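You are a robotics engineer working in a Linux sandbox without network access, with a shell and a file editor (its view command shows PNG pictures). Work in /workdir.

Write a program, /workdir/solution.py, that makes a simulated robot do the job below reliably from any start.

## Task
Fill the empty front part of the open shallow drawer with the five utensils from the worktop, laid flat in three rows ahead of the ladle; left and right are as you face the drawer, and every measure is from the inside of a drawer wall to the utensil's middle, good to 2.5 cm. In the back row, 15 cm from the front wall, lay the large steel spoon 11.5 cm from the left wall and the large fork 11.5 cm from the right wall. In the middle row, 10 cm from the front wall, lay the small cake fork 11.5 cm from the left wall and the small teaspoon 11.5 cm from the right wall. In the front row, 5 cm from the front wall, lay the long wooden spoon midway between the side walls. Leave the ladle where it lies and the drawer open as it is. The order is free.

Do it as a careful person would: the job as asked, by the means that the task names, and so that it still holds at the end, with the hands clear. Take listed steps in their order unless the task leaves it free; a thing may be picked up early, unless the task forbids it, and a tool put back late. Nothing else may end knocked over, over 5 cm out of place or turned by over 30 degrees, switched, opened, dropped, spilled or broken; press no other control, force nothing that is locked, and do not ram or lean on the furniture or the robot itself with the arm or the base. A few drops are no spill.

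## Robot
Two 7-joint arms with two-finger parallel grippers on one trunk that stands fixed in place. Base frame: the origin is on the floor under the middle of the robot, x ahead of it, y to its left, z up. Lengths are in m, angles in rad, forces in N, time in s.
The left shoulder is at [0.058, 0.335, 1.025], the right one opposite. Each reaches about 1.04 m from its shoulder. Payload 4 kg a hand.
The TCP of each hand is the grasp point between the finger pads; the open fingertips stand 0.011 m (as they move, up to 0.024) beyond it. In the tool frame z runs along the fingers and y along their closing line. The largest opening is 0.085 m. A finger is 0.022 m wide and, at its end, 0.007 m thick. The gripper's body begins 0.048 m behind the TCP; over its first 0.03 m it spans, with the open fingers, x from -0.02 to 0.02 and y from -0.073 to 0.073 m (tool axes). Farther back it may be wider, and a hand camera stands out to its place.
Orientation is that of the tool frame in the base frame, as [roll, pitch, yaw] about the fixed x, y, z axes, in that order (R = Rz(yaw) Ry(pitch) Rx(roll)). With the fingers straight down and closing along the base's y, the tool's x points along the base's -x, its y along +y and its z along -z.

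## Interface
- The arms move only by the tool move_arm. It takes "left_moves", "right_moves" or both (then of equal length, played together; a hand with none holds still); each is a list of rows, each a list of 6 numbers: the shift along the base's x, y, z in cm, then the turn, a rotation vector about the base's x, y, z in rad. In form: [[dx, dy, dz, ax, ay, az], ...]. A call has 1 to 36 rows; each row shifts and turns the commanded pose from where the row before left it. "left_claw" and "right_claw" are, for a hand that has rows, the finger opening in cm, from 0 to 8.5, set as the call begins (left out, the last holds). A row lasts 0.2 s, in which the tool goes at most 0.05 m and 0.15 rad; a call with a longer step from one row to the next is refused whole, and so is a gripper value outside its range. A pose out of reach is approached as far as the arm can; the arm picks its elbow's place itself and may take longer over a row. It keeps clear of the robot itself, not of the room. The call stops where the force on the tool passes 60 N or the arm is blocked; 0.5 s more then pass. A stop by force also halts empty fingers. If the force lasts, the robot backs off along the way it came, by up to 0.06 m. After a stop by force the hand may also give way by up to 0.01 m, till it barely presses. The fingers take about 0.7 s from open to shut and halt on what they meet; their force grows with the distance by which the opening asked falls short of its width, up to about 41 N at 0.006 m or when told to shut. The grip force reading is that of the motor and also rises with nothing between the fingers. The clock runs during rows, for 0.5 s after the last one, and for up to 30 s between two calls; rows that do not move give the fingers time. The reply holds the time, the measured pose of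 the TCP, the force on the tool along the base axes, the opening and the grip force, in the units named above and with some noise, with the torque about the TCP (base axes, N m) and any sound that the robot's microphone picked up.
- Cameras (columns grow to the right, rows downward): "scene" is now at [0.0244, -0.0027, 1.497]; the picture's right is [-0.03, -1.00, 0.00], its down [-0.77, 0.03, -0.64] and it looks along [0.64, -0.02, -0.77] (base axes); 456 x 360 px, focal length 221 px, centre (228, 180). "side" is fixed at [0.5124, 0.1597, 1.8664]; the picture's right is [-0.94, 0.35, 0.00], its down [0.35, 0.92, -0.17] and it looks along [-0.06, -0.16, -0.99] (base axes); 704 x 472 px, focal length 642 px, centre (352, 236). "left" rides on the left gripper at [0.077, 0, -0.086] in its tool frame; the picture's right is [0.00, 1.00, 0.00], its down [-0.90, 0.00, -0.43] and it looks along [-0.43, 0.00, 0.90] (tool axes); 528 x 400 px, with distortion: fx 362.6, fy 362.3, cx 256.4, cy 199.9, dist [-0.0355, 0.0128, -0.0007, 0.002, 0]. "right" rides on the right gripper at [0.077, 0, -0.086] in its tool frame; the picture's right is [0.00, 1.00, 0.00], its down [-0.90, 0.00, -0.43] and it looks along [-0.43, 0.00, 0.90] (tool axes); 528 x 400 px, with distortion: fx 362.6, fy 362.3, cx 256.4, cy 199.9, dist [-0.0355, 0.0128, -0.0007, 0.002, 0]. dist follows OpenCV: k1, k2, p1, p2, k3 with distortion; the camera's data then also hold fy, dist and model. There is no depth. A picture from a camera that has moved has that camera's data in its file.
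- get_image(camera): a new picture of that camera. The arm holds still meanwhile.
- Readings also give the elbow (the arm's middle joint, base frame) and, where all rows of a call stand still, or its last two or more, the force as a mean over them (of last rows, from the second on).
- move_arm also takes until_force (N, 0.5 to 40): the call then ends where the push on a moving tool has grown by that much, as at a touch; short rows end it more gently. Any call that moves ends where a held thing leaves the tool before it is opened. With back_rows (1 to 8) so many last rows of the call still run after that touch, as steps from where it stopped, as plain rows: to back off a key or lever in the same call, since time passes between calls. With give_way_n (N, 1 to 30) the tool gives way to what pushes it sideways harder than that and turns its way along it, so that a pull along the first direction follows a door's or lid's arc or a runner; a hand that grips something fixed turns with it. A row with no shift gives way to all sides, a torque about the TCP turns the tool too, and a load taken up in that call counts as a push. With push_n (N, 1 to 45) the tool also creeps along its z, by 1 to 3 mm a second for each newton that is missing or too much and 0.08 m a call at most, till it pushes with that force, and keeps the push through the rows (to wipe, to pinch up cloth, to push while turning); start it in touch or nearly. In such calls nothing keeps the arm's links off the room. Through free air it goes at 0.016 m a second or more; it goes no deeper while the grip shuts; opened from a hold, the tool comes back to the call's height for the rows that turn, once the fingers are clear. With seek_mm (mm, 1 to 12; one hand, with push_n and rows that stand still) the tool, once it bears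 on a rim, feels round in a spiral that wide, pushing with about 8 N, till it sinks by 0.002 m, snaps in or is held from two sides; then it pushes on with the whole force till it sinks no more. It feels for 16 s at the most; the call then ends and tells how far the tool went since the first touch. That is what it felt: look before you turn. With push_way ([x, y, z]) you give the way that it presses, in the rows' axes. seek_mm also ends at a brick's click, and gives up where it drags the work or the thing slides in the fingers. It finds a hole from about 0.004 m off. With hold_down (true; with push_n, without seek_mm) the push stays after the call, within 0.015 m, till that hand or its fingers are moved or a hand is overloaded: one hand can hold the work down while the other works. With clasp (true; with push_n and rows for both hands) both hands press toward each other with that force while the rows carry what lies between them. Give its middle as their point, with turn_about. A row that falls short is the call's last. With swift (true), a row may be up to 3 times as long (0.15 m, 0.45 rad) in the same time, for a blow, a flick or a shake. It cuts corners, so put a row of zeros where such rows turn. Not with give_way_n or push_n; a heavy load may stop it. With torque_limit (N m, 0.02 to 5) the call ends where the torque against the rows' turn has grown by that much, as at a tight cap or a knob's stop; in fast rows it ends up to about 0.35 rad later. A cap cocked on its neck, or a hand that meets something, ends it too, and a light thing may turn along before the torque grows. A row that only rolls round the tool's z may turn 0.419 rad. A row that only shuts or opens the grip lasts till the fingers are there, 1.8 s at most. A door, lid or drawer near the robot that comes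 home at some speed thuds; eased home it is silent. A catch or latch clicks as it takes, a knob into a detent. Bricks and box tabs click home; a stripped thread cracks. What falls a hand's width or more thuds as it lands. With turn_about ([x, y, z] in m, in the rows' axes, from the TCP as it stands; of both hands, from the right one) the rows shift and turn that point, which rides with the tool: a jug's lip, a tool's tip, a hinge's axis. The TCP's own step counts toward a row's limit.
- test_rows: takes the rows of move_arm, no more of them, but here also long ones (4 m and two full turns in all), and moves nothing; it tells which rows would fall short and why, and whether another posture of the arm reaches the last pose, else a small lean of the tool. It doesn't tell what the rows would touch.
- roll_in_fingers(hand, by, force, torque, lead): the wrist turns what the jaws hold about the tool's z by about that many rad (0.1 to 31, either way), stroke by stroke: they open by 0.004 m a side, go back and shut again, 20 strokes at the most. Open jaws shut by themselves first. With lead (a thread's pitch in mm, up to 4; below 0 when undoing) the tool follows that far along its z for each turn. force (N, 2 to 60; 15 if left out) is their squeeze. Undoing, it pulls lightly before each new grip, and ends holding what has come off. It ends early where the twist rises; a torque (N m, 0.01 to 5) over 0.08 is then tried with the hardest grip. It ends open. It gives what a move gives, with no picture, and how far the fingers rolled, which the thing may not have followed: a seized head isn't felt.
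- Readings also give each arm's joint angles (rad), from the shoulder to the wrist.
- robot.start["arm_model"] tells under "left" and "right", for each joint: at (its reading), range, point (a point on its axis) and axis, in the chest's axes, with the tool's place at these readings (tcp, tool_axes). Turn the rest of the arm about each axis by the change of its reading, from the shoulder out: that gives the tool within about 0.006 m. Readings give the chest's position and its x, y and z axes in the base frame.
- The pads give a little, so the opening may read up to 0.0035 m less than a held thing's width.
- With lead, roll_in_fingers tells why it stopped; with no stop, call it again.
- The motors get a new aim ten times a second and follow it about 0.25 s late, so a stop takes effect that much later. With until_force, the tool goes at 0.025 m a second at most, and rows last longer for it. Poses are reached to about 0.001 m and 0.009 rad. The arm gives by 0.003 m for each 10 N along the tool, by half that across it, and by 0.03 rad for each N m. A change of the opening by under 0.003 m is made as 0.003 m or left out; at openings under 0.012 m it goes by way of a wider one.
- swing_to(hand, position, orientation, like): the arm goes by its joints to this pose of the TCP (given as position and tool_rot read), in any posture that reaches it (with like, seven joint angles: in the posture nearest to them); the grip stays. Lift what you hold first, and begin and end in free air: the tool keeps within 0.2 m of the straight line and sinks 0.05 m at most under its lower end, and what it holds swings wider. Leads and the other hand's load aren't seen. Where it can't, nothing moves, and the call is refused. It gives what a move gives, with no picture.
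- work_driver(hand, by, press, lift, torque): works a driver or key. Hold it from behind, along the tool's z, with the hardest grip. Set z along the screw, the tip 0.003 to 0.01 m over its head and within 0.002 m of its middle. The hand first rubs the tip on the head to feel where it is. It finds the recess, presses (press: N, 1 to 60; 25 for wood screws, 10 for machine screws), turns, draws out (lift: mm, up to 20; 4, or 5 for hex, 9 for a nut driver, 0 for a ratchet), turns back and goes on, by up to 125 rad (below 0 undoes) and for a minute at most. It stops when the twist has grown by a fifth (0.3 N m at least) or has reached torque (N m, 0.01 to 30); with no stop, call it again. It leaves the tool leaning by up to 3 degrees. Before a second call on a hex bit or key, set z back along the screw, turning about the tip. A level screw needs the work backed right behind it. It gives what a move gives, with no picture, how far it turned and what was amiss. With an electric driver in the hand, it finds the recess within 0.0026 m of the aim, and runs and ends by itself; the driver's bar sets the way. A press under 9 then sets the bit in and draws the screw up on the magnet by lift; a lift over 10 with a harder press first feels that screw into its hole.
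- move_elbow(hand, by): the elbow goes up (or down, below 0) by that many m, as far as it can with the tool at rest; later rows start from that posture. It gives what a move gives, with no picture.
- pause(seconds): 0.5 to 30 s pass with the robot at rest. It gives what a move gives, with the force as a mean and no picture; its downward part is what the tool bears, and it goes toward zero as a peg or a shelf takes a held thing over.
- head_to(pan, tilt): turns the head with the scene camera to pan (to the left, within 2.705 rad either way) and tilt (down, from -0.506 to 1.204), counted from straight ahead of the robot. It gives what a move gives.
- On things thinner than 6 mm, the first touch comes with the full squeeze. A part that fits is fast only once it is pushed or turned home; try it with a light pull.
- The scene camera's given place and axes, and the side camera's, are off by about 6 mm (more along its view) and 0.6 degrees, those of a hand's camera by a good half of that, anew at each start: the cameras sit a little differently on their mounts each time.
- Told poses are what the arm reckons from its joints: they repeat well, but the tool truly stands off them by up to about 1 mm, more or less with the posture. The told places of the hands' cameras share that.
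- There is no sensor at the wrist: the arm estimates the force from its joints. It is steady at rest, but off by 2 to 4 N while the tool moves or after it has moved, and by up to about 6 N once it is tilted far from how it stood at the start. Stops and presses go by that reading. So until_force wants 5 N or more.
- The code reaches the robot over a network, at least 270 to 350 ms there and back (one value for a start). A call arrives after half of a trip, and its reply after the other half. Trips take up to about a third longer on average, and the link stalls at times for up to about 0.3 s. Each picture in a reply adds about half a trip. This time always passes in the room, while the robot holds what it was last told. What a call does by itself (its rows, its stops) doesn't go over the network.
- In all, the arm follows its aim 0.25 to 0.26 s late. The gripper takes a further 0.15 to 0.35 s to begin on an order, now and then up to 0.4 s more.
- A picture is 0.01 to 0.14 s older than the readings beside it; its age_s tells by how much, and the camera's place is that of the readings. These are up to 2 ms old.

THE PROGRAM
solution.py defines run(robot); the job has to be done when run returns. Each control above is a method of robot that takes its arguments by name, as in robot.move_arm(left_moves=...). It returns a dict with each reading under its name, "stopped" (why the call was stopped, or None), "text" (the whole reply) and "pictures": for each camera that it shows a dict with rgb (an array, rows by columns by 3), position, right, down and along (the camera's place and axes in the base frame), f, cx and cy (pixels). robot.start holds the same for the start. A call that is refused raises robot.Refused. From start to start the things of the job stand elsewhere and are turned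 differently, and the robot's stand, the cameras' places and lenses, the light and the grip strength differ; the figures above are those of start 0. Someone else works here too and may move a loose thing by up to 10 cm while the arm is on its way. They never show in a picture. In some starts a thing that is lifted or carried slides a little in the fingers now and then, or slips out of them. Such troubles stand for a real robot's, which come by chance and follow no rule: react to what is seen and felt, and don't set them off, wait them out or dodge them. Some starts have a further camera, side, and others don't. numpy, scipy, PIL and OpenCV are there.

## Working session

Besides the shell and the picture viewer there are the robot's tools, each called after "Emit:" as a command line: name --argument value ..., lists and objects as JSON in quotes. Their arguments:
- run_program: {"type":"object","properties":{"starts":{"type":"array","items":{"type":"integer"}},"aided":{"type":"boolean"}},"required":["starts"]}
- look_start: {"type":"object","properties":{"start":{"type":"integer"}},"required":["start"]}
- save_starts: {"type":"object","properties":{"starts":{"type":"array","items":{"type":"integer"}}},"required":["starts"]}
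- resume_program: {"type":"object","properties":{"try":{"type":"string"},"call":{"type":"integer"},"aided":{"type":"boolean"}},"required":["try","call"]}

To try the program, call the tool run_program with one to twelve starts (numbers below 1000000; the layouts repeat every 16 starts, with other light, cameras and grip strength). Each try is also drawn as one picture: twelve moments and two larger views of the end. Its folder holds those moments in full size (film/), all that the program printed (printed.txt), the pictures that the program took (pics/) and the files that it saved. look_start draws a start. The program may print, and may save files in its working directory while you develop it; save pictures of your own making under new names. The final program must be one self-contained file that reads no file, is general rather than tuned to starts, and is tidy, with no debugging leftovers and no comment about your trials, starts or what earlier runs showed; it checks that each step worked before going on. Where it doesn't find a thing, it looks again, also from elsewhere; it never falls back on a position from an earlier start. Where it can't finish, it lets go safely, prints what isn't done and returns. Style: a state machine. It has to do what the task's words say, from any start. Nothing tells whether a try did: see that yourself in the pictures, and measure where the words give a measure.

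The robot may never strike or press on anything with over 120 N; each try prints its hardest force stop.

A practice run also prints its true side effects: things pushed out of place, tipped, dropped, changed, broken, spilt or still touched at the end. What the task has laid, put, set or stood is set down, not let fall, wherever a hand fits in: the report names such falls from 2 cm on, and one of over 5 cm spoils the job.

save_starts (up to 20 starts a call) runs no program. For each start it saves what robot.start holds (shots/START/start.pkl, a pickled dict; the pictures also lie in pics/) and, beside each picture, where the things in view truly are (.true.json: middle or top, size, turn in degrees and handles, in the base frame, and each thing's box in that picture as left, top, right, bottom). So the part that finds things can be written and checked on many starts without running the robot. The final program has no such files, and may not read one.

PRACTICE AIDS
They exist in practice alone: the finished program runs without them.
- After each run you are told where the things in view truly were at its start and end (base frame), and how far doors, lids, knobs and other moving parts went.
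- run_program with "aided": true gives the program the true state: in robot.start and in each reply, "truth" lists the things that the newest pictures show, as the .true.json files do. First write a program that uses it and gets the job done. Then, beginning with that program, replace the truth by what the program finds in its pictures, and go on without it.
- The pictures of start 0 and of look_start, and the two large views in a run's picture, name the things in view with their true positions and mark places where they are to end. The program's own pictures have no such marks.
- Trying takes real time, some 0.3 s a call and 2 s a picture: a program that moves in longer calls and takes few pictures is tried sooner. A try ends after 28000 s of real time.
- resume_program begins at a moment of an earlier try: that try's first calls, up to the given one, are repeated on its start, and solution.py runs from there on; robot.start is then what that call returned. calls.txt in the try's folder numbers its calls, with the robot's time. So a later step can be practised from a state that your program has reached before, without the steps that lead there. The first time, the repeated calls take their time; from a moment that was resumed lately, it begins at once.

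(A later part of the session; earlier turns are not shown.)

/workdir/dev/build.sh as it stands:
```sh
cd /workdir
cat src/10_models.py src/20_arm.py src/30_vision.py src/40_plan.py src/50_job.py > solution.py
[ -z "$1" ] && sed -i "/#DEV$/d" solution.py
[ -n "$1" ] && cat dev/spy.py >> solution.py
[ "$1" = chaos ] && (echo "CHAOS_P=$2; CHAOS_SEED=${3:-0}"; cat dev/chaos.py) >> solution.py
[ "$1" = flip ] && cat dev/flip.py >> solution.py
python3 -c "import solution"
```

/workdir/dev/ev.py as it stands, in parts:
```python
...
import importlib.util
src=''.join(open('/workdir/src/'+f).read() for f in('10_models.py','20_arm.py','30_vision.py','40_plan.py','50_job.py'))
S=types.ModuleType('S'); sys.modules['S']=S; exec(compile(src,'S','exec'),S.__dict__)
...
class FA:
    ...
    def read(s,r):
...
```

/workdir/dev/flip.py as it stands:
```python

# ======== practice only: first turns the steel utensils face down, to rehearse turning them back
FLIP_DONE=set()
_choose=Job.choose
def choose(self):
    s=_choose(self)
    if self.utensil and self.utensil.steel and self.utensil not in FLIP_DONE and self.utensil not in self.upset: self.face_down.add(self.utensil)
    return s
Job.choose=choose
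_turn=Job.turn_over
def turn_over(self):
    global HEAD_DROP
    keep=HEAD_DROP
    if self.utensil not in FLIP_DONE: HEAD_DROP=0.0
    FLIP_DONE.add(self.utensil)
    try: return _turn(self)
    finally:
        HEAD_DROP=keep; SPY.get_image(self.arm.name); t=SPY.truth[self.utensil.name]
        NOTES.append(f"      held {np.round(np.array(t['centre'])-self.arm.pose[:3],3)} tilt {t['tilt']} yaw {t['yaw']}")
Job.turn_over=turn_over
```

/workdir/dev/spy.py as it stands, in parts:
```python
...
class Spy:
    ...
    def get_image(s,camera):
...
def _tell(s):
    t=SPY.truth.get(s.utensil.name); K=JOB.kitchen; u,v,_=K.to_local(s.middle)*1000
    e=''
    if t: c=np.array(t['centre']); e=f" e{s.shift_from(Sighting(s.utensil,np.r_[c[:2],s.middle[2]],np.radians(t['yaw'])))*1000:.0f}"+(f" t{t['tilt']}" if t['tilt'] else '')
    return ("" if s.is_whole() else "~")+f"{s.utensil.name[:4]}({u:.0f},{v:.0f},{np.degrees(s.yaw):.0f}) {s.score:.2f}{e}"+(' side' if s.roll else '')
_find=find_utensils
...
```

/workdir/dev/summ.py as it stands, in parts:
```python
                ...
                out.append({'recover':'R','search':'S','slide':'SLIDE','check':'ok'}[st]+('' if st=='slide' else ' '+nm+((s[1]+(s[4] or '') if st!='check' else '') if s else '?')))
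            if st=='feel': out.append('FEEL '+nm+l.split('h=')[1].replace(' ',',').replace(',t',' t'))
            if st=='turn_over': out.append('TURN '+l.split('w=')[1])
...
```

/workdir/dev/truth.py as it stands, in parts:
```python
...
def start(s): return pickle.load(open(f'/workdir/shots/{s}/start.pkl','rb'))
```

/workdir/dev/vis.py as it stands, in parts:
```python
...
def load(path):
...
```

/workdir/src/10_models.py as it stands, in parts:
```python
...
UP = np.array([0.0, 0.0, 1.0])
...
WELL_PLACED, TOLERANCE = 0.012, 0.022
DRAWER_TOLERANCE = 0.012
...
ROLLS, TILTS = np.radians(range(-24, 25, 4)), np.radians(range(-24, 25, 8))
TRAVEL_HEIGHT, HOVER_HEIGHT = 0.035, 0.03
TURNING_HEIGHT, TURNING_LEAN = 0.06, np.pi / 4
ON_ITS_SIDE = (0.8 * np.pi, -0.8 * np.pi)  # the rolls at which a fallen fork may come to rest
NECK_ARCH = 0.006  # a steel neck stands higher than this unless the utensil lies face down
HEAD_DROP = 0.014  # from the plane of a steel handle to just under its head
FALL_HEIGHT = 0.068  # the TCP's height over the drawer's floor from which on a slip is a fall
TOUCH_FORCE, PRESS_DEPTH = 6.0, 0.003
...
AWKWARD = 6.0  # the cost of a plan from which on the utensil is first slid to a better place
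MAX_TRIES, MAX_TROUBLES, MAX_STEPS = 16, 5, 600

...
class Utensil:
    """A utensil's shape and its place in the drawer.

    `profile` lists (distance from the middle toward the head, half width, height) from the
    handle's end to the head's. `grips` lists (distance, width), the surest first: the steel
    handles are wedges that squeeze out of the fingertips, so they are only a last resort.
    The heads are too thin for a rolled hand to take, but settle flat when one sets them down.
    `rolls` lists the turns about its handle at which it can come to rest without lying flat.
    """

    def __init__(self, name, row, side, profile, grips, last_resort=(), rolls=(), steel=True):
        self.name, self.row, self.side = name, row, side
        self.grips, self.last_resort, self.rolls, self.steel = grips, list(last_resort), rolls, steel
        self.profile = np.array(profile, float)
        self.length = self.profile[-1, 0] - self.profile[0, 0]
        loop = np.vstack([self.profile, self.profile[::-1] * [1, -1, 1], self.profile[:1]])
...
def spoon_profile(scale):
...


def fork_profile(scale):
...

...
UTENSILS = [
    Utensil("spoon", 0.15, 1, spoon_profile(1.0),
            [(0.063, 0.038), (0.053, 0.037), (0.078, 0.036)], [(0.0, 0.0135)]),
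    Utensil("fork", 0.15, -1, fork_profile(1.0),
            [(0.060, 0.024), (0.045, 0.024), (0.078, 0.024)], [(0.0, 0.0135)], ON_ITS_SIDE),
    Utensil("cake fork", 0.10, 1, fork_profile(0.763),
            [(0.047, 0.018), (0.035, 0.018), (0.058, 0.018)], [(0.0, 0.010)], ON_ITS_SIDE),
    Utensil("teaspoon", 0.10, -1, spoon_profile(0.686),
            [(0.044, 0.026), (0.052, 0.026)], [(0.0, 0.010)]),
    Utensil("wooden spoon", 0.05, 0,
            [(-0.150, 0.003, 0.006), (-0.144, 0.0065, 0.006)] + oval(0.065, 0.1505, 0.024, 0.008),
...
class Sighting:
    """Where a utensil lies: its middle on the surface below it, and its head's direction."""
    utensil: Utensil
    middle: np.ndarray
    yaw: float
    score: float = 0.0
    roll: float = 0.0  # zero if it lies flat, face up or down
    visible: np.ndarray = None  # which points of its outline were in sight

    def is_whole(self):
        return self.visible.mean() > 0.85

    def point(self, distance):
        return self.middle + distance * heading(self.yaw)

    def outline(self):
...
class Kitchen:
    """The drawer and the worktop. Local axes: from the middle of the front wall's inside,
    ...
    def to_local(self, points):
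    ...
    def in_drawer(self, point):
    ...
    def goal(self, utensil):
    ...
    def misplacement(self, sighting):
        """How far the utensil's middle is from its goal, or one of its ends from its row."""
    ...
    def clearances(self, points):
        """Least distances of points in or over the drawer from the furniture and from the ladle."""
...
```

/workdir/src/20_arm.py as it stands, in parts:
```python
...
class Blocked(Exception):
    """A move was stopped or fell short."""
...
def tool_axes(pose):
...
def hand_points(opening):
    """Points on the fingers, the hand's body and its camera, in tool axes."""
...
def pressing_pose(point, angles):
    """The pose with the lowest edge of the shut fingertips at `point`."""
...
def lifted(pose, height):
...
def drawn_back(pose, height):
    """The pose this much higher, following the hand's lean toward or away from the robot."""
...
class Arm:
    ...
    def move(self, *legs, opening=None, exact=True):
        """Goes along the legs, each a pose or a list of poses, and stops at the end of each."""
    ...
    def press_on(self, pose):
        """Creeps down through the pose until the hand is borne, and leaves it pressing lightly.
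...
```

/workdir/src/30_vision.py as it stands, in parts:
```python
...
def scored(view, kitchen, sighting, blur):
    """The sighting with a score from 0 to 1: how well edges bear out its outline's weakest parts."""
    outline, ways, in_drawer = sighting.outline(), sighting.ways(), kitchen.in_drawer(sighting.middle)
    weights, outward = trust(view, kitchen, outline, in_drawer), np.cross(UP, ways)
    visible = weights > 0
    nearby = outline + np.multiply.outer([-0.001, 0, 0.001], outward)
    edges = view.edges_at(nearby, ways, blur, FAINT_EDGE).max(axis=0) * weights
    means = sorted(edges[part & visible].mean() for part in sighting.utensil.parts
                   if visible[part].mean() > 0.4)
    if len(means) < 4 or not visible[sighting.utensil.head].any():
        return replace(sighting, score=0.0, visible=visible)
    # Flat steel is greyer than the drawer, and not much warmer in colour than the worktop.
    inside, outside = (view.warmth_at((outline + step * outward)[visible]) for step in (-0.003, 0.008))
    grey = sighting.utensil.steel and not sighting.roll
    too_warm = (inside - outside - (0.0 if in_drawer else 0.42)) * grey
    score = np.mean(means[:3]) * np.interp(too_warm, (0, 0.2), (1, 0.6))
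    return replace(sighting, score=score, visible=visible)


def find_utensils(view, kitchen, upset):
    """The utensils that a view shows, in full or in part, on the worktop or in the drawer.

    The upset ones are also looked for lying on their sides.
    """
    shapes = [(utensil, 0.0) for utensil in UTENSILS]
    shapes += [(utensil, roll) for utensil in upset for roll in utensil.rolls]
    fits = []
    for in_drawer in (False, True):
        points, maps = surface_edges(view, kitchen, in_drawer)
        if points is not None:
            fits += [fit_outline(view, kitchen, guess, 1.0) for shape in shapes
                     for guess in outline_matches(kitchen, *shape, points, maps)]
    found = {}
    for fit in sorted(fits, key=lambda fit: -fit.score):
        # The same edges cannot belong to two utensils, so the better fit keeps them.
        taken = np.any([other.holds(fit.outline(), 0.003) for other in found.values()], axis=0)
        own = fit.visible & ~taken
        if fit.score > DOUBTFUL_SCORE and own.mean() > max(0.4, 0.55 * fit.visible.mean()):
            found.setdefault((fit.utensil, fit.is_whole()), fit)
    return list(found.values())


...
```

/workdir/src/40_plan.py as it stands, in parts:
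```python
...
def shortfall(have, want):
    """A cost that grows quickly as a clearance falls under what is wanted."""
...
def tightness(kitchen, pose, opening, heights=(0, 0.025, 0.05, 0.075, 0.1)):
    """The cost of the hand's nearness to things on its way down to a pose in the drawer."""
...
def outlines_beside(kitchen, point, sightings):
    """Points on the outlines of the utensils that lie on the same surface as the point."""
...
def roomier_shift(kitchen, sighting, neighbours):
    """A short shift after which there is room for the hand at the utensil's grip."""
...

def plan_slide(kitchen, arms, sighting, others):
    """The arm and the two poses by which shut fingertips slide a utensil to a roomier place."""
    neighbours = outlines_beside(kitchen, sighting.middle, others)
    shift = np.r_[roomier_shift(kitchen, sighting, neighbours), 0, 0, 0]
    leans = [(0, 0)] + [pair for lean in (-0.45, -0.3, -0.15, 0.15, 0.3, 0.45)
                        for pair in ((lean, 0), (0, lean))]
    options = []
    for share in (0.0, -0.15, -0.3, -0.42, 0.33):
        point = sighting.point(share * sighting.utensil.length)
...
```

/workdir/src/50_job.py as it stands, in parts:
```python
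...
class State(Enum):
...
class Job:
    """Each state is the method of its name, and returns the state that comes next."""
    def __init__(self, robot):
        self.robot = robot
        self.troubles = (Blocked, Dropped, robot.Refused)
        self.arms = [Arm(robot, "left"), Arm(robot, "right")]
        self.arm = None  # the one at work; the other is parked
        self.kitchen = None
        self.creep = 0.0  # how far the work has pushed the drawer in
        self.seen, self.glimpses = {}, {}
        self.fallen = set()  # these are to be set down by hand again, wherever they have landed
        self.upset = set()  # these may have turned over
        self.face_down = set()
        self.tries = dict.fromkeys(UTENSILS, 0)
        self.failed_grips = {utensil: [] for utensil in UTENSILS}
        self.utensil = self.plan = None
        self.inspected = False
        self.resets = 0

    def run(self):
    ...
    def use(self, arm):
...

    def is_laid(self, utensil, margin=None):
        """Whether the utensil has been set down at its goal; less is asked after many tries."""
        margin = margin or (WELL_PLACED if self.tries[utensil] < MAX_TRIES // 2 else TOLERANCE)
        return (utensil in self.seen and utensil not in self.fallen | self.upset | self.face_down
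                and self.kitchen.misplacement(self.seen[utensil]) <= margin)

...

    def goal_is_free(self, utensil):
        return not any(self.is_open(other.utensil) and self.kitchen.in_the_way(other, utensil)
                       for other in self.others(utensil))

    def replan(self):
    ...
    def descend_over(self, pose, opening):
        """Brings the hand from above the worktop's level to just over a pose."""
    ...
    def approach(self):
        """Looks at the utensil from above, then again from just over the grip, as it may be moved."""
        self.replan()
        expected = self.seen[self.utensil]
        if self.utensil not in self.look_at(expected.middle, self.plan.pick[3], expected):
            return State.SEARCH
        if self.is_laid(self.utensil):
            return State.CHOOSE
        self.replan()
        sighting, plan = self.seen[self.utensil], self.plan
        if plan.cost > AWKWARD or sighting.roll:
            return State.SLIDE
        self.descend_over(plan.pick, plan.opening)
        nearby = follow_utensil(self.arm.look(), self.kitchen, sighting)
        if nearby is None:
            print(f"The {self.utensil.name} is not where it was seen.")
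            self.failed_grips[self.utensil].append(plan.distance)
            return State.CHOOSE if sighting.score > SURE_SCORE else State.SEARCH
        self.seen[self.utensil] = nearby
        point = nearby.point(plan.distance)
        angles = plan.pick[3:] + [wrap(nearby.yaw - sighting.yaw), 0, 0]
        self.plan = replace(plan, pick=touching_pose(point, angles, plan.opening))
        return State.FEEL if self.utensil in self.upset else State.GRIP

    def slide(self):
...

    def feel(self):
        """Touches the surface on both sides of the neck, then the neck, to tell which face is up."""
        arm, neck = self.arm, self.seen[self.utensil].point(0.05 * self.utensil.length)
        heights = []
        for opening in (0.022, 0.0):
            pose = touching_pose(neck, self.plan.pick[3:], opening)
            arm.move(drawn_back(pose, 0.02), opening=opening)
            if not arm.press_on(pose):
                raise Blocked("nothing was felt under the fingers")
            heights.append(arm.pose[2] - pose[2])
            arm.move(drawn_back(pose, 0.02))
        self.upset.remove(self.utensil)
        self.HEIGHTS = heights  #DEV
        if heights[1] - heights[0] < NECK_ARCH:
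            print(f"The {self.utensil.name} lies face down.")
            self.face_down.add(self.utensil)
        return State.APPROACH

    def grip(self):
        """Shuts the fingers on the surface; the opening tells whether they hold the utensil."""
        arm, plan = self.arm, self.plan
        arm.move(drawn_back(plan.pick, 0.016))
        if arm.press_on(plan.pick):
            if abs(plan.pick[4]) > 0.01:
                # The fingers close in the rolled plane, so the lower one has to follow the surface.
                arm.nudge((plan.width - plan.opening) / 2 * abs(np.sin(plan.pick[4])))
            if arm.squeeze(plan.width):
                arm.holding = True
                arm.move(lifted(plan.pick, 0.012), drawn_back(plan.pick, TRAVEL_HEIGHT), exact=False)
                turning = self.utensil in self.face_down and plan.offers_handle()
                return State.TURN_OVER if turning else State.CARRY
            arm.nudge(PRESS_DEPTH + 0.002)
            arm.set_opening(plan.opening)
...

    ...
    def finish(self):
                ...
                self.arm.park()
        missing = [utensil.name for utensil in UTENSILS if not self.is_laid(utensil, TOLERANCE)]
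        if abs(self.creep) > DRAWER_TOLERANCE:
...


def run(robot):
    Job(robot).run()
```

View /workdir/dev/a.png

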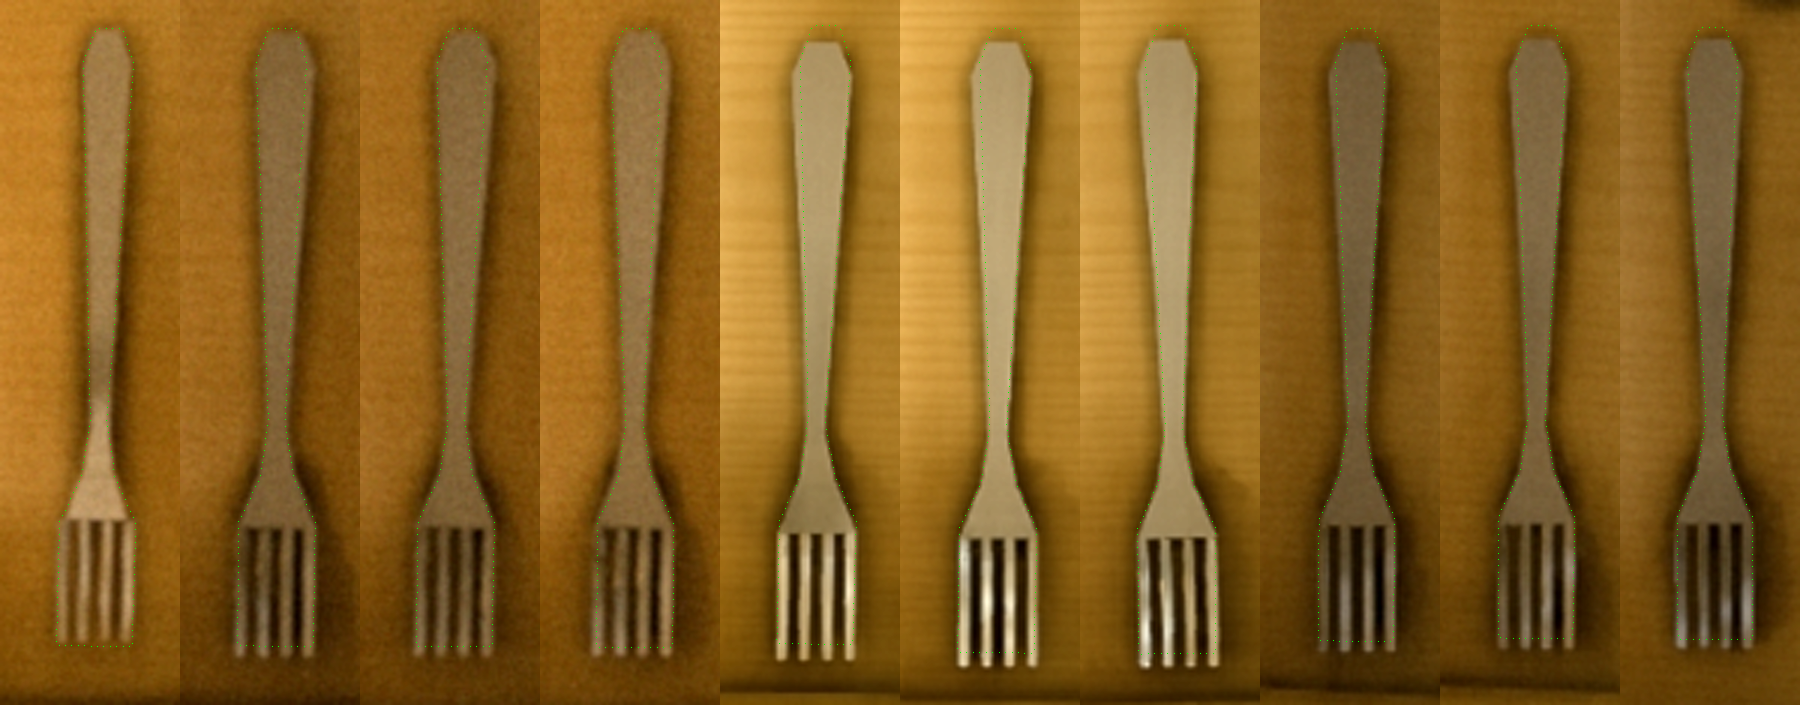

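```bash
cd /workdir && python3 - <<'EOF'
def sub(path, old, new, count=1):
    s=open(path).read(); assert s.count(old)>=1, (path, old); open(path,'w').write(s.replace(old,new,count))
def between(path,a,b,new):
    s=open(path).read(); i=s.index(a); j=s.index(b,i) if b else len(s); open(path,'w').write(s[:i]+new+s[j:])

M='src/10_models.py'
sub(M,'''ON_ITS_SIDE = (0.8 * np.pi, -0.8 * np.pi)  # the rolls at which a fallen fork may come to rest
NECK_ARCH = 0.006  # a steel neck stands higher than this unless the utensil lies face down
HEAD_DROP = 0.014  # from the plane of a steel handle to just under its head
''','''SPOON_ROLLS, FORK_ROLLS = [np.pi], [np.pi, 0.8 * np.pi, -0.8 * np.pi]
HEAD_DROP = 0.009  # from the plane of a steel handle's end to just under its head
''')
sub(M,'MAX_TRIES, MAX_TROUBLES, MAX_STEPS = 16, 5, 600','MAX_TRIES, MAX_TROUBLES, MAX_STEPS = 24, 5, 800')
sub(M,"`rolls` lists the turns about its handle at which it can come to rest without lying flat.","`rolls` lists the turns about its handle at which it may come to rest after a fall.")
between(M,'    Utensil("spoon", 0.15','    Utensil("wooden spoon"','''    Utensil("spoon", 0.15, 1, spoon_profile(1.0),
            [(0.063, 0.038), (0.053, 0.037), (0.078, 0.036)], [(0.0, 0.0135)], SPOON_ROLLS),
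    Utensil("fork", 0.15, -1, fork_profile(1.0),
            [(0.060, 0.024), (0.045, 0.024), (0.078, 0.024)], [(0.0, 0.0135)], FORK_ROLLS),
    Utensil("cake fork", 0.10, 1, fork_profile(0.763),
            [(0.047, 0.018), (0.035, 0.018), (0.058, 0.018)], [(0.0, 0.010)], FORK_ROLLS),
    Utensil("teaspoon", 0.10, -1, spoon_profile(0.686),
            [(0.044, 0.026), (0.052, 0.026)], [(0.0, 0.010)], SPOON_ROLLS),
''')
sub(M,'''    roll: float = 0.0  # zero if it lies flat, face up or down
''','''    roll: float = 0.0  # of the outline that fits best, which does not surely tell which face is up
''')
sub(M,'''    def point(self, distance):''','''    def is_flat(self):
        return self.roll in (0.0, np.pi)

    def point(self, distance):''')

V='src/30_vision.py'
sub(V,'grey = sighting.utensil.steel and not sighting.roll','grey = sighting.utensil.steel and sighting.is_flat()')
sub(V,'The upset ones are also looked for lying on their sides.','The upset ones are also looked for rolled over.')

P='src/40_plan.py'
between(P,'def plan_slide',None,'''def way_to_touch(kitchen, arms, points, leans):
    """The cost, the arm and the poses by which shut fingertips, turned alike, press on the points."""
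    options = []
    for arm, turn, lean in product(arms, np.radians([-90, -45, 0, 45, 90]), leans):
        poses = [pressing_pose(point + 0.006 * UP, (arm.inward + turn, *lean)) for point in points]
        overreach = arm.overreach(drawn_back(poses[0], TRAVEL_HEIGHT))
        cost = shortfall(-overreach, 0.0) + 2 * overreach + 4 * abs(sum(lean)) + 0.2 * abs(turn)
        if kitchen.in_drawer(points[0]):
            cost += max(tightness(kitchen, pose, 0.0) for pose in poses)
        options.append((cost, arm, poses))
    return min(options, key=lambda option: option[0])


def plan_slide(kitchen, arms, sighting, others):
    """The arm and the two poses by which shut fingertips slide a utensil to a roomier place."""
    neighbours = outlines_beside(kitchen, sighting.middle, others)
    shift = roomier_shift(kitchen, sighting, neighbours)
    options = []
    for share in (0.0, -0.15, -0.3, -0.42, 0.33):
        point = sighting.point(share * sighting.utensil.length)
        cost, arm, poses = way_to_touch(kitchen, arms, [point, point + shift], LEANS)
        cost += 3 * abs(share) + shortfall(cdist([point], neighbours).min(initial=1.0), 0.016)
        if not kitchen.in_drawer(point):
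            cost += shortfall(kitchen.to_local(point)[0], kitchen.edge + 0.01)
        options.append((cost, arm, poses))
    cost, arm, poses = min(options, key=lambda option: option[0])
    return (arm, *poses) if cost < 3 * AWKWARD else None


''')
sub(M,'TRAVEL_HEIGHT, HOVER_HEIGHT','''LEANS = [(0, 0)] + [pair for lean in (-0.15, 0.15, -0.3, 0.3, -0.45, 0.45)
                    for pair in ((lean, 0), (0, lean))]
TRAVEL_HEIGHT, HOVER_HEIGHT''')

J='src/50_job.py'
between(J,'    def is_laid(','    def goal_is_free','''    def is_in_place(self, utensil, margin):
        return (utensil in self.seen and utensil not in self.fallen
                and self.kitchen.misplacement(self.seen[utensil]) <= margin)

    def is_open(self, utensil):
        """Whether the utensil needs more work; less is asked after many tries."""
        if self.tries[utensil] < MAX_TRIES // 2:
            return utensil in self.upset or not self.is_in_place(utensil, WELL_PLACED)
        return self.tries[utensil] < MAX_TRIES and not self.is_in_place(utensil, TOLERANCE)

''')
sub(J,'''        self.upset = set()  # these may have turned over
        self.face_down = set()
''','''        self.upset = set()  # these may have turned over
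        self.face_down = set()  # these among them have been felt to lie so
''')
sub(J,'''        if self.is_laid(self.utensil):
            return State.CHOOSE
        self.replan()
        sighting, plan = self.seen[self.utensil], self.plan
        if plan.cost > AWKWARD or sighting.roll:
            return State.SLIDE
''','''        if not self.is_open(self.utensil):
            return State.CHOOSE
        sighting = self.seen[self.utensil]
        if not sighting.is_flat():
            return State.SLIDE
        if self.is_in_place(self.utensil, WELL_PLACED) and self.utensil not in self.face_down:
            return State.FEEL
        self.replan()
        plan = self.plan
        if plan.cost > AWKWARD:
            return State.SLIDE
''')
sub(J,'''        return State.FEEL if self.utensil in self.upset else State.GRIP
''','''        return State.GRIP
''')
between(J,'    def feel(','    def grip(','''    def feel(self):
        """Touches the neck and the head, which lies lower only if the utensil is face up."""
        utensil = self.utensil
        distances = np.array([0.08, 0.34]) * utensil.length
        points = [self.seen[utensil].point(distance) for distance in distances]
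        _, arm, poses = way_to_touch(self.kitchen, self.arms, points, [(0, 0)])
        self.use(arm)
        self.descend_over(poses[0], 0.0)
        heights = []
        for pose in poses:
            arm.move(lifted(pose, 0.015))
            if not arm.press_on(pose):
                raise Blocked("nothing was felt under the fingers")
            heights.append(arm.pose[2])
            arm.move(lifted(pose, 0.015))
        neck, head = np.interp(distances, *utensil.profile.T[::2])
        self.HEIGHTS = [heights[0] - heights[1], (neck - head) / 2]  #DEV
        if heights[0] - heights[1] > (neck - head) / 2:
            self.upset.remove(utensil)
        else:
            print(f"The {utensil.name} lies face down.")
            self.face_down.add(utensil)
        return State.CHOOSE

''')
between(J,'        missing = [','\n\ndef run(robot)','''        missing = [utensil.name for utensil in UTENSILS if not self.is_in_place(utensil, TOLERANCE)]
        for utensil in self.upset:
            print(f"The {utensil.name} may not lie face up.")
        if abs(self.creep) > DRAWER_TOLERANCE:
            print(f"The drawer stands {abs(self.creep) * 100:.0f} cm off where it was.")
        print("Not laid in place: " + ", ".join(missing) if missing else "All five utensils are laid.")
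''')
sub('dev/spy.py',"(' side' if s.roll else '')","('' if not s.roll else ' down' if s.is_flat() else ' side')")
open('dev/flip.py','w').write('''
# ======== practice only: first turns the steel utensils face down, to rehearse turning them back
FLIP_DONE=set()
_choose=Job.choose
def choose(self):
    s=_choose(self)
    if self.utensil and self.utensil.steel and self.utensil not in FLIP_DONE: self.face_down.add(self.utensil)
    return s
Job.choose=choose
_turn=Job.turn_over
def turn_over(self):
    global HEAD_DROP
    keep=HEAD_DROP
    if self.utensil not in FLIP_DONE: HEAD_DROP=0.004
    FLIP_DONE.add(self.utensil)
    try: return _turn(self)
    finally:
        HEAD_DROP=keep; SPY.get_image(self.arm.name); t=SPY.truth[self.utensil.name]
        NOTES.append(f"      held {np.round(np.array(t['centre'])-self.arm.pose[:3],3)} tilt {t['tilt']} yaw {t['yaw']}")
Job.turn_over=turn_over
''')
EOF
cat > dev/feeltest.py <<'EOF'
import sys,pickle,numpy as np,types
sys.path.insert(0,'/workdir/dev')
from ev import S
st=pickle.load(open('/workdir/shots/0/start.pkl','rb')); R=types.SimpleNamespace(start=st)
arms=[S.Arm(R,'left'),S.Arm(R,'right')]
for x in (0.26,0.36):
  K=S.Kitchen(x,0,0,0.764,0.9,0.222)
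  for u in S.UTENSILS[:4]:
    d=np.array([0.08,0.34])*u.length; print(u.name,'thr',np.diff(np.interp(d,*u.profile.T[::2]))/2)
    for yaw in(np.pi/2,-np.pi/2):
        out=[]
        for off in([0,0],[.012,0],[-.012,0],[0,.012*u.side],[.008,.008*u.side]):
            s=S.Sighting(u,K.goal(u)+np.r_[off,0],yaw); c,a,P=S.way_to_touch(K,arms,[s.point(k) for k in d],[(0,0)])
            cl=min(K.clearances([S.hand_points(0.)@S.tool_axes(p).T+S.drawn_back(p,h)[:3] for h in(0,.025,.05,.075)])[0] for p in P)
            out.append(f'{a.name[0]}{np.degrees(P[0][3]):.0f} c{c:.1f} {cl*1000:.0f}mm')
        print('  ',out)
EOF
python3 dev/feeltest.py
```

```text
spoon thr [-0.00118988]
   ['l-90 c6.2 5mm', 'l-180 c11.3 1mm', 'l-90 c-0.6 17mm', 'l-90 c6.2 5mm', 'l-90 c20.7 -3mm']
   ['l-180 c-0.2 27mm', 'l-180 c-0.2 15mm', 'l-90 c-0.6 17mm', 'l-180 c-0.2 27mm', 'l-180 c-0.2 19mm']
fork thr [-0.00296458]
   ['r180 c-0.2 27mm', 'r180 c-0.2 15mm', 'r90 c-0.6 17mm', 'r180 c-0.3 27mm', 'r180 c-0.2 19mm']
   ['r90 c6.2 5mm', 'r180 c11.2 1mm', 'r90 c-0.6 17mm', 'r90 c6.2 5mm', 'r90 c20.7 -3mm']
cake fork thr [-0.00296458]
   ['l-90 c-0.7 35mm', 'l-90 c-0.6 36mm', 'l-90 c-0.7 24mm', 'l-90 c-0.7 27mm', 'l-90 c-0.7 30mm']
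   ['l-90 c-0.6 35mm', 'l-90 c-0.6 43mm', 'l-90 c-0.7 24mm', 'l-90 c-0.6 35mm', 'l-90 c-0.6 43mm']
teaspoon thr [-0.00118988]
   ['r90 c-0.6 35mm', 'r90 c-0.6 43mm', 'r90 c-0.7 24mm', 'r90 c-0.7 35mm', 'r90 c-0.6 43mm']
   ['r90 c-0.7 35mm', 'r90 c-0.6 40mm', 'r90 c-0.7 24mm', 'r90 c-0.7 31mm', 'r90 c-0.7 34mm']
spoon thr [-0.00118988]
   ['l-90 c6.4 5mm', 'l-180 c11.5 1mm', 'l-90 c-0.4 17mm', 'l-90 c6.4 5mm', 'l-90 c20.9 -3mm']
   ['l-180 c-0.1 27mm', 'l-180 c-0.0 15mm', 'l-90 c-0.4 17mm', 'l-180 c-0.1 27mm', 'l-180 c-0.1 19mm']
fork thr [-0.00296458]
   ['r180 c-0.1 27mm', 'r180 c-0.1 15mm', 'r90 c-0.4 17mm', 'r180 c-0.1 27mm', 'r180 c-0.1 19mm']
   ['r90 c6.4 5mm', 'r180 c11.4 1mm', 'r90 c-0.4 17mm', 'r90 c6.4 5mm', 'r90 c20.9 -3mm']
cake fork thr [-0.00296458]
   ['l-90 c-0.5 35mm', 'l-90 c-0.5 36mm', 'l-90 c-0.5 24mm', 'l-90 c-0.5 27mm', 'l-90 c-0.5 30mm']
   ['l-90 c-0.5 35mm', 'l-90 c-0.5 43mm', 'l-90 c-0.5 24mm', 'l-90 c-0.5 35mm', 'l-90 c-0.5 43mm']
teaspoon thr [-0.00118988]
   ['r90 c-0.5 35mm', 'r90 c-0.5 43mm', 'r90 c-0.5 24mm', 'r90 c-0.5 35mm', 'r90 c-0.5 43mm']
   ['r90 c-0.5 35mm', 'r90 c-0.5 40mm', 'r90 c-0.5 24mm', 'r90 c-0.5 31mm', 'r90 c-0.5 34mm']
```

```bash
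cd /workdir && cat > dev/ed.py <<'EOF'
M,A,V,P,J=('/workdir/src/'+f for f in('10_models.py','20_arm.py','30_vision.py','40_plan.py','50_job.py'))
def sub(path, old, new, count=1):
    s=open(path).read(); assert s.count(old)>=1, (path, old); open(path,'w').write(s.replace(old,new,count))
def between(path,a,b,new):
    s=open(path).read(); i=s.index(a); j=s.index(b,i) if b else len(s); open(path,'w').write(s[:i]+new+s[j:])
EOF
python3 - <<'EOF'
import sys; sys.path.insert(0,'dev')
from ed import *
between(M,'LEANS = [','TRAVEL_HEIGHT, HOVER','''# How a shut hand may stand: its turn from where the camera faces inward, its roll and its tilt.
FEELING_ANGLES = list(product(np.radians([-90, 90]), (0, -0.15, 0.15), [0]))
SLIDING_ANGLES = [(turn, *pair) for turn in np.radians(range(-90, 91, 45))
                  for lean in np.linspace(-0.45, 0.45, 7) for pair in ((lean, 0), (0, lean))]
''')
sub(P,'def way_to_touch(kitchen, arms, points, leans):','def way_to_touch(kitchen, arms, points, angles):')
sub(P,'''    for arm, turn, lean in product(arms, np.radians([-90, -45, 0, 45, 90]), leans):
''','''    for arm, (turn, *lean) in product(arms, angles):
''')
sub(P,'[point, point + shift], LEANS)','[point, point + shift], SLIDING_ANGLES)')
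sub(J,'points, [(0, 0)])','points, FEELING_ANGLES)')
sub(J,'np.array([0.08, 0.34])','np.array([0.11, 0.31])')
sub('dev/feeltest.py','[0.08,0.34]','[0.11,0.31]'); sub('dev/feeltest.py','[(0,0)])','S.FEELING_ANGLES)'); sub('dev/feeltest.py',"{np.degrees(P[0][3]):.0f} c","{np.degrees(P[0][3]):.0f},{P[0][4]} c"); sub('dev/feeltest.py','(0.26,0.36)','(0.26,)')
EOF
python3 dev/feeltest.py; sh dev/build.sh flip; python3 -c "
import numpy as np; print(np.linspace(-0.45,0.45,7))"
```

```text
spoon thr [-0.00137188]
   ['l-180,-0.15 c0.4 14mm', 'l-180,-0.15 c0.5 14mm', 'l-180,-0.15 c0.4 14mm', 'l-180,-0.15 c7.8 4mm', 'l-180,-0.15 c4.5 7mm']
   ['l-180,0.0 c-0.2 27mm', 'l-180,0.0 c-0.2 15mm', 'l-180,0.0 c-0.2 39mm', 'l-180,0.0 c-0.2 27mm', 'l-180,0.0 c-0.2 19mm']
fork thr [-0.00329296]
   ['r180,0.0 c-0.2 27mm', 'r180,0.0 c-0.2 15mm', 'r180,0.0 c-0.3 39mm', 'r180,0.0 c-0.3 27mm', 'r180,0.0 c-0.2 19mm']
   ['r180,0.15 c0.4 14mm', 'r180,0.15 c0.5 14mm', 'r180,0.15 c0.4 14mm', 'r180,0.15 c7.8 4mm', 'r180,0.15 c4.5 7mm']
cake fork thr [-0.00329296]
   ['l-180,0.0 c-0.3 17mm', 'l-180,0.0 c-0.3 17mm', 'l-180,0.0 c-0.4 17mm', 'l-180,-0.15 c0.4 14mm', 'l-180,-0.15 c0.3 17mm']
   ['l-180,0.0 c-0.3 17mm', 'l-180,0.0 c-0.3 22mm', 'l-180,0.0 c-0.3 17mm', 'l-180,0.0 c-0.3 17mm', 'l-180,0.0 c-0.3 20mm']
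teaspoon thr [-0.00137188]
   ['r180,0.0 c-0.3 17mm', 'r180,0.0 c-0.3 22mm', 'r0,0.0 c-0.3 25mm', 'r180,0.0 c-0.3 17mm', 'r180,0.0 c-0.3 20mm']
   ['r180,0.0 c-0.4 17mm', 'r180,0.0 c-0.3 20mm', 'r0,0.0 c-0.4 20mm', 'r180,0.15 c0.4 14mm', 'r180,0.0 c-0.3 14mm']
[-4.50000000e-01 -3.00000000e-01 -1.50000000e-01 -5.55111512e-17
  1.50000000e-01  3.00000000e-01  4.50000000e-01]
```

```bash
cd /workdir && sed -i 's/(0, -0.15, 0.15), \[0\]))/np.linspace(-0.3, 0.3, 5), [0]))/' src/10_models.py && python3 dev/feeltest.py | head -3 && sh dev/build.sh flip
```

```text
spoon thr [-0.00137188]
   ['l-180,-0.15 c0.4 14mm', 'l-180,-0.15 c0.5 14mm', 'l-180,-0.15 c0.4 14mm', 'l-180,-0.3 c1.0 16mm', 'l-180,-0.3 c1.0 19mm']
   ['l-180,0.0 c-0.2 27mm', 'l-180,0.0 c-0.2 15mm', 'l-180,0.0 c-0.2 39mm', 'l-180,0.0 c-0.2 27mm', 'l-180,0.0 c-0.2 19mm']
```

Emit:
run_program --starts '[202,205,208,211]' --aided true

```text
start 202: the program ran to its end; ended at 1150 s after 483 calls; force stops 0; side effects: none; picture: runs/028_start202/film.png
truly, at the start (base frame, m): spoon middle [0.587, 0.12, 0.905], turned -90.0 degrees; pan unit drawer top [0.543, 0.001, 0.764], turned -90.0 degrees; fork middle [0.673, 0.094, 0.905], turned -90.0 degrees; cake fork middle [0.602, -0.164, 0.905], turned -90.0 degrees; teaspoon middle [0.671, -0.176, 0.905], turned -90.0 degrees; wooden spoon middle [0.748, -0.053, 0.908], turned -90.0 degrees; dishwasher power button middle [0.544, -0.303, 0.818], slid to -0.0 (shut 0.0, open 0.004); utensil drawer middle [0.5, 0.001, 0.784], slid to 0.26 (shut 0.0, open 0.384); dishwasher dial middle [0.535, -0.402, 0.818], turned to 0.0 degrees (shut 0.0, open 120.0)
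truly, at the end (base frame, m): spoon middle [0.457, 0.116, 0.769], turned -91.0 degrees; pan unit drawer top [0.545, 0.001, 0.764], turned -90.0 degrees; fork middle [0.459, -0.115, 0.769], turned -90.0 degrees; cake fork middle [0.405, 0.112, 0.769], turned -90.0 degrees; teaspoon middle [0.409, -0.111, 0.769], turned -90.0 degrees; wooden spoon middle [0.358, 0.003, 0.772], turned -90.0 degrees; cooker oven dial middle [0.172, 0.582, 0.842], turned to 0.0 degrees (shut 0.0, open 260.0); dishwasher dial middle [0.535, -0.402, 0.818], turned to 0.0 degrees (shut 0.0, open 120.0)
truly, parts that move: dishwasher power button slides from 0 (shut) to 4 (open) mm: -0 at the start, -0 to -0 on the way, -0 at the end; utensil drawer slides from 0 (shut) to 384 (open) mm: 260 at the start, 245.3 to 260 on the way, 257.9 at the end; dishwasher dial turns from 0 (shut) to 120 (open) degrees: 0 at the start, 0 to 0 on the way, 0 at the end; cooker oven dial turns from 0 (shut) to 260 (open) degrees: 0 at the start, 0 to 0 on the way, 0 at the end; foil drawer slides from 0 (shut) to 384 (open) mm: 0 at the start, 0 to 0 on the way, 0 at the end
The spoon lies face down.
The cake fork lies face down.
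The teaspoon lies face down.
The fork lies face down.
All five utensils are laid.

start 205: the program ran to its end; ended at 815 s after 345 calls; force stops 0; side effects: none; picture: runs/028_start205/film.png
truly, at the start (base frame, m): spoon middle [0.567, 0.178, 0.905], turned -90.0 degrees; pan unit drawer top [0.493, 0.051, 0.764], turned -90.0 degrees; fork middle [0.649, 0.233, 0.905], turned -90.0 degrees; cake fork middle [0.578, -0.157, 0.905], turned -90.0 degrees; teaspoon middle [0.635, -0.106, 0.905], turned -90.0 degrees; wooden spoon middle [0.726, -0.034, 0.908], turned -90.0 degrees; dishwasher power button middle [0.494, -0.253, 0.818], slid to -0.0 (shut 0.0, open 0.004); dishwasher dial middle [0.485, -0.352, 0.818], turned to 0.0 degrees (shut 0.0, open 120.0); ladle middle [0.493, 0.111, 0.801], turned -90.0 degrees; utensil drawer middle [0.45, 0.051, 0.784], slid to 0.26 (shut 0.0, open 0.384)
truly, at the end (base frame, m): spoon middle [0.407, 0.163, 0.769], turned -89.0 degrees; pan unit drawer top [0.496, 0.051, 0.764], turned -90.0 degrees; fork middle [0.41, -0.059, 0.769], turned -90.0 degrees; cake fork middle [0.358, 0.165, 0.769], turned -90.0 degrees; teaspoon middle [0.356, -0.063, 0.769], turned -88.0 degrees; wooden spoon middle [0.307, 0.054, 0.772], turned -90.0 degrees; cooker oven dial middle [0.122, 0.632, 0.842], turned to -0.0 degrees (shut 0.0, open 260.0); dishwasher dial middle [0.485, -0.352, 0.818], turned to 0.0 degrees (shut 0.0, open 120.0); cooker front right knob middle [0.007, 0.632, 0.842], turned to 180.0 degrees (shut 180.0, open 0.0)
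truly, parts that move: dishwasher power button slides from 0 (shut) to 4 (open) mm: -0 at the start, -0 to -0 on the way, -0 at the end; dishwasher dial turns from 0 (shut) to 120 (open) degrees: 0 at the start, 0 to 0 on the way, 0 at the end; utensil drawer slides from 0 (shut) to 384 (open) mm: 260 at the start, 257 to 260 on the way, 257 at the end; cooker oven dial turns from 0 (shut) to 260 (open) degrees: -0 at the start, -0 to -0 on the way, -0 at the end; cooker front right knob turns from 180 (shut) to 0 (open) degrees: 180 at the start, 180 to 180 on the way, 180 at the end; foil drawer slides from 0 (shut) to 384 (open) mm: 0 at the start, 0 to 0 on the way, 0 at the end
The spoon lies face down.
The cake fork lies face down.
The teaspoon lies face down.
All five utensils are laid.

start 208: the program ran to its end; ended at 1051 s after 470 calls; force stops 0; side effects: none; picture: runs/028_start208/film.png
truly, at the start (base frame, m): spoon middle [0.549, 0.116, 0.905], turned -90.0 degrees; pan unit drawer top [0.493, 0.002, 0.764], turned -90.0 degrees; fork middle [0.643, 0.142, 0.905], turned -90.0 degrees; cake fork middle [0.559, -0.132, 0.905], turned -90.0 degrees; teaspoon middle [0.63, -0.12, 0.905], turned -90.0 degrees; wooden spoon middle [0.71, 0.0, 0.908], turned -90.0 degrees; dishwasher power button middle [0.494, -0.303, 0.818], slid to -0.0 (shut 0.0, open 0.004); dishwasher dial middle [0.485, -0.402, 0.818], turned to 0.0 degrees (shut 0.0, open 120.0); utensil drawer middle [0.45, 0.002, 0.784], slid to 0.26 (shut 0.0, open 0.384)
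truly, at the end (base frame, m): spoon middle [0.416, 0.113, 0.769], turned -94.0 degrees; pan unit drawer top [0.5, 0.002, 0.764], turned -90.0 degrees; fork middle [0.412, -0.114, 0.768], turned -91.0 degrees; cake fork middle [0.364, 0.113, 0.769], turned -90.0 degrees; teaspoon middle [0.364, -0.112, 0.769], turned -90.0 degrees; wooden spoon middle [0.314, 0.002, 0.772], turned -90.0 degrees; cooker oven dial middle [0.122, 0.582, 0.842], turned to -0.0 degrees (shut 0.0, open 260.0); dishwasher dial middle [0.485, -0.402, 0.818], turned to 0.0 degrees (shut 0.0, open 120.0)
truly, parts that move: dishwasher power button slides from 0 (shut) to 4 (open) mm: -0 at the start, -0 to -0 on the way, -0 at the end; dishwasher dial turns from 0 (shut) to 120 (open) degrees: 0 at the start, 0 to 0 on the way, 0 at the end; utensil drawer slides from 0 (shut) to 384 (open) mm: 260 at the start, 252.8 to 260 on the way, 252.8 at the end; cooker oven dial turns from 0 (shut) to 260 (open) degrees: -0 at the start, -0 to -0 on the way, -0 at the end; foil drawer slides from 0 (shut) to 384 (open) mm: 0 at the start, 0 to 0 on the way, 0 at the end
The spoon lies face down.
The grip on the fork failed.
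TURN_OVER: the utensil was not handed back
The cake fork lies face down.
TURN_OVER: the pose is out of reach
The fork may not lie face up.
All five utensils are laid.

start 211: the program ran to its end; ended at 1345 s after 563 calls; force stops 0; side effects: none; picture: runs/028_start211/film.png
truly, at the start (base frame, m): spoon middle [0.549, 0.155, 0.905], turned -90.0 degrees; pan unit drawer top [0.493, 0.001, 0.764], turned -90.0 degrees; fork middle [0.625, 0.145, 0.905], turned -90.0 degrees; cake fork middle [0.532, -0.115, 0.905], turned -90.0 degrees; teaspoon middle [0.643, -0.091, 0.905], turned -90.0 degrees; wooden spoon middle [0.715, 0.015, 0.908], turned -90.0 degrees; dishwasher power button middle [0.494, -0.303, 0.818], slid to -0.0 (shut 0.0, open 0.004); utensil drawer middle [0.45, 0.001, 0.784], slid to 0.26 (shut 0.0, open 0.384)
truly, at the end (base frame, m): spoon middle [0.416, 0.114, 0.769], turned -91.0 degrees; pan unit drawer top [0.504, 0.001, 0.764], turned -90.0 degrees; fork middle [0.415, -0.115, 0.769], turned -91.0 degrees; cake fork middle [0.366, 0.11, 0.769], turned -90.0 degrees; teaspoon middle [0.365, -0.117, 0.769], turned -91.0 degrees; wooden spoon middle [0.316, 0.003, 0.772], turned -90.0 degrees; cooker oven dial middle [0.122, 0.582, 0.842], turned to -0.0 degrees (shut 0.0, open 260.0); dishwasher dial middle [0.485, -0.402, 0.818], turned to 0.0 degrees (shut 0.0, open 120.0); dishwasher power button middle [0.494, -0.303, 0.818], slid to -0.0 (shut 0.0, open 0.004)
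truly, parts that move: dishwasher power button slides from 0 (shut) to 4 (open) mm: -0 at the start, -0 to -0 on the way, -0 at the end; utensil drawer slides from 0 (shut) to 384 (open) mm: 260 at the start, 249.2 to 260 on the way, 249.2 at the end; dishwasher dial turns from 0 (shut) to 120 (open) degrees: 0 at the start, 0 to 0 on the way, 0 at the end; cooker oven dial turns from 0 (shut) to 260 (open) degrees: -0 at the start, -0 to -0 on the way, -0 at the end; foil drawer slides from 0 (shut) to 384 (open) mm: 0 at the start, 0 to 0 on the way, 0 at the end
The spoon lies face down.
The spoon lies face down.
The spoon lies face down.
The fork lies face down.
CARRY: the utensil slipped out of the fingers
The cake fork lies face down.
The teaspoon lies face down.
All five utensils are laid.
```

```bash
cd /workdir && sed -i "s/if st=='feel': out.append('FEEL '+nm+l.split('h=')\[1\].replace(' ',',').replace(',t',' t'))/if st=='feel': out.append('FEEL '+nm+' '+l.split('h=[')[1].split()[0]+' '+l.split()[-1])/" dev/summ.py && python3 dev/summ.py 028; grep -h "held \[" runs/028_*/notes.txt | tr -s ' ' | paste - - - 
```

```text
028_start202 TURN 0.0380 ok spoo FEEL spoo -0.4 t177 SLIDE TURN 0.0376 ok spoo FEEL spoo 2.9 t0 ok fork TURN 0.0179 ok cake FEEL cake 1.4 t176 TURN 0.0185 ok cake FEEL cake 7. t0 TURN 0.0260 ok teas FEEL teas -0.3 t175 TURN 0.0256 ok teas FEEL teas 2.7 t0 SLIDE RESET TURN 0.0237 ok fork FEEL fork 1.7 t177 S fork(151,-111,-92) t177 S fork(153,-107,-92) t177 S fork(152,-142,88) t177 TURN 0.0241 ok fork FEEL fork 7.5 t0 ok teas ok wood ok wood
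028_start205 TURN 0.0381 ok spoo FEEL spoo -0.4 t177 SLIDE TURN 0.0375 ok spoo FEEL spoo 2.9 t0 ok fork TURN 0.0180 ok cake FEEL cake 1.4 t176 TURN 0.0183 ok cake FEEL cake 6.9 t0 TURN 0.0260 ok teas FEEL teas -0.3 t175 TURN 0.0257 ok teas FEEL teas 2.8 t0 ok wood ok wood
028_start208 TURN 0.0380 ok spoo FEEL spoo -0.2 t177 SLIDE TURN 0.0376 ok spoo FEEL spoo 2.9 t0 TURN 0.0239 ok fork SLIDE S fork(135,-88,-91) t177 S fork(135,-87,-90) t177 S fork(136,-115,91) t177 ok fork SLIDE ok fork SLIDE S fork(133,-87,-90) t177 ok fork slip TURN 0.0000 R cake? S cake(307,6,-103) t176 ok cake FEEL cake 1.3 t176 TURN 0.0184 ok cake FEEL cake 6.9 t0 TURN 0.0256 R teas? S teas(366,-124,-89) ok teas FEEL teas 2.8 t0 ok wood ok wood
028_start211 TURN 0.0381 ok spoo FEEL spoo -0.7 t177 SLIDE TURN 0.0375 ok spoo FEEL spoo -0.2 t0 SLIDE TURN 0.0375 ok spoo FEEL spoo -0.4 t177 TURN 0.0375 ok spoo FEEL spoo 2.7 t0 TURN 0.0241 ok fork S fork(149,-116,-91) t177 FEEL fork 2.3 t177 slip TURN 0.0241 R fork? S fork(318,30,-71) ok spoo ok fork FEEL fork 7.2 t0 TURN 0.0179 ok cake FEEL cake 1.4 t176 TURN 0.0185 ok cake FEEL cake 6.8 t0 TURN 0.0260 ok teas FEEL teas -0.3 t175 TURN 0.0255 ok teas FEEL teas 2.8 t0 ok wood ok wood
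 held [0. 0.06 0.032] tilt 137 yaw -91.0	 held [0. 0.057 0.035] tilt 47 yaw -90.0	 held [0. 0.045 0.018] tilt 138 yaw -90.0
 held [-0. 0.043 0.022] tilt 49 yaw -90.0	 held [0. 0.045 0.018] tilt 138 yaw -91.0	 held [-0.005 0.044 0.022] tilt 49 yaw -82.0
 held [-0.001 0.058 0.031] tilt 138 yaw -90.0	 held [0. 0.054 0.03 ] tilt 48 yaw -90.0	 held [-0. 0.06 0.032] tilt 137 yaw -89.0
 held [-0.001 0.055 0.035] tilt 48 yaw -89.0	 held [0. 0.045 0.019] tilt 137 yaw -90.0	 held [-0. 0.044 0.023] tilt 50 yaw -89.0
 held [-0. 0.045 0.017] tilt 137 yaw -90.0	 held [-0.001 0.04 0.019] tilt 49 yaw -88.0	 held [-0.001 0.057 0.031] tilt 137 yaw -89.0
 held [0.002 0.053 0.034] tilt 48 yaw -92.0	 held [0. 0.048 0.019] tilt 137 yaw -90.0	 held [-0.008 0.05 -0.079] tilt 176 yaw -103.0
 held [-0. 0.042 0.022] tilt 49 yaw -89.0	 held [-0. 0.05 0.009] tilt 33 yaw -90.0	 held [-0.001 0.056 0.032] tilt 137 yaw -90.0
 held [0. 0.052 0.034] tilt 47 yaw -90.0	 held [-0. 0.053 0.034] tilt 137 yaw -90.0	 held [0. 0.052 0.031] tilt 48 yaw -90.0
 held [-0. 0.057 0.029] tilt 137 yaw -90.0	 held [ 0.005 0.087 -0.076] tilt 0 yaw -71.0	 held [-0. 0.044 0.018] tilt 138 yaw -90.0
 held [0. 0.034 0.011] tilt 48 yaw -89.0	 held [-0.001 0.044 0.017] tilt 138 yaw -89.0	 held [0.001 0.039 0.018] tilt 48 yaw -91.0
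```

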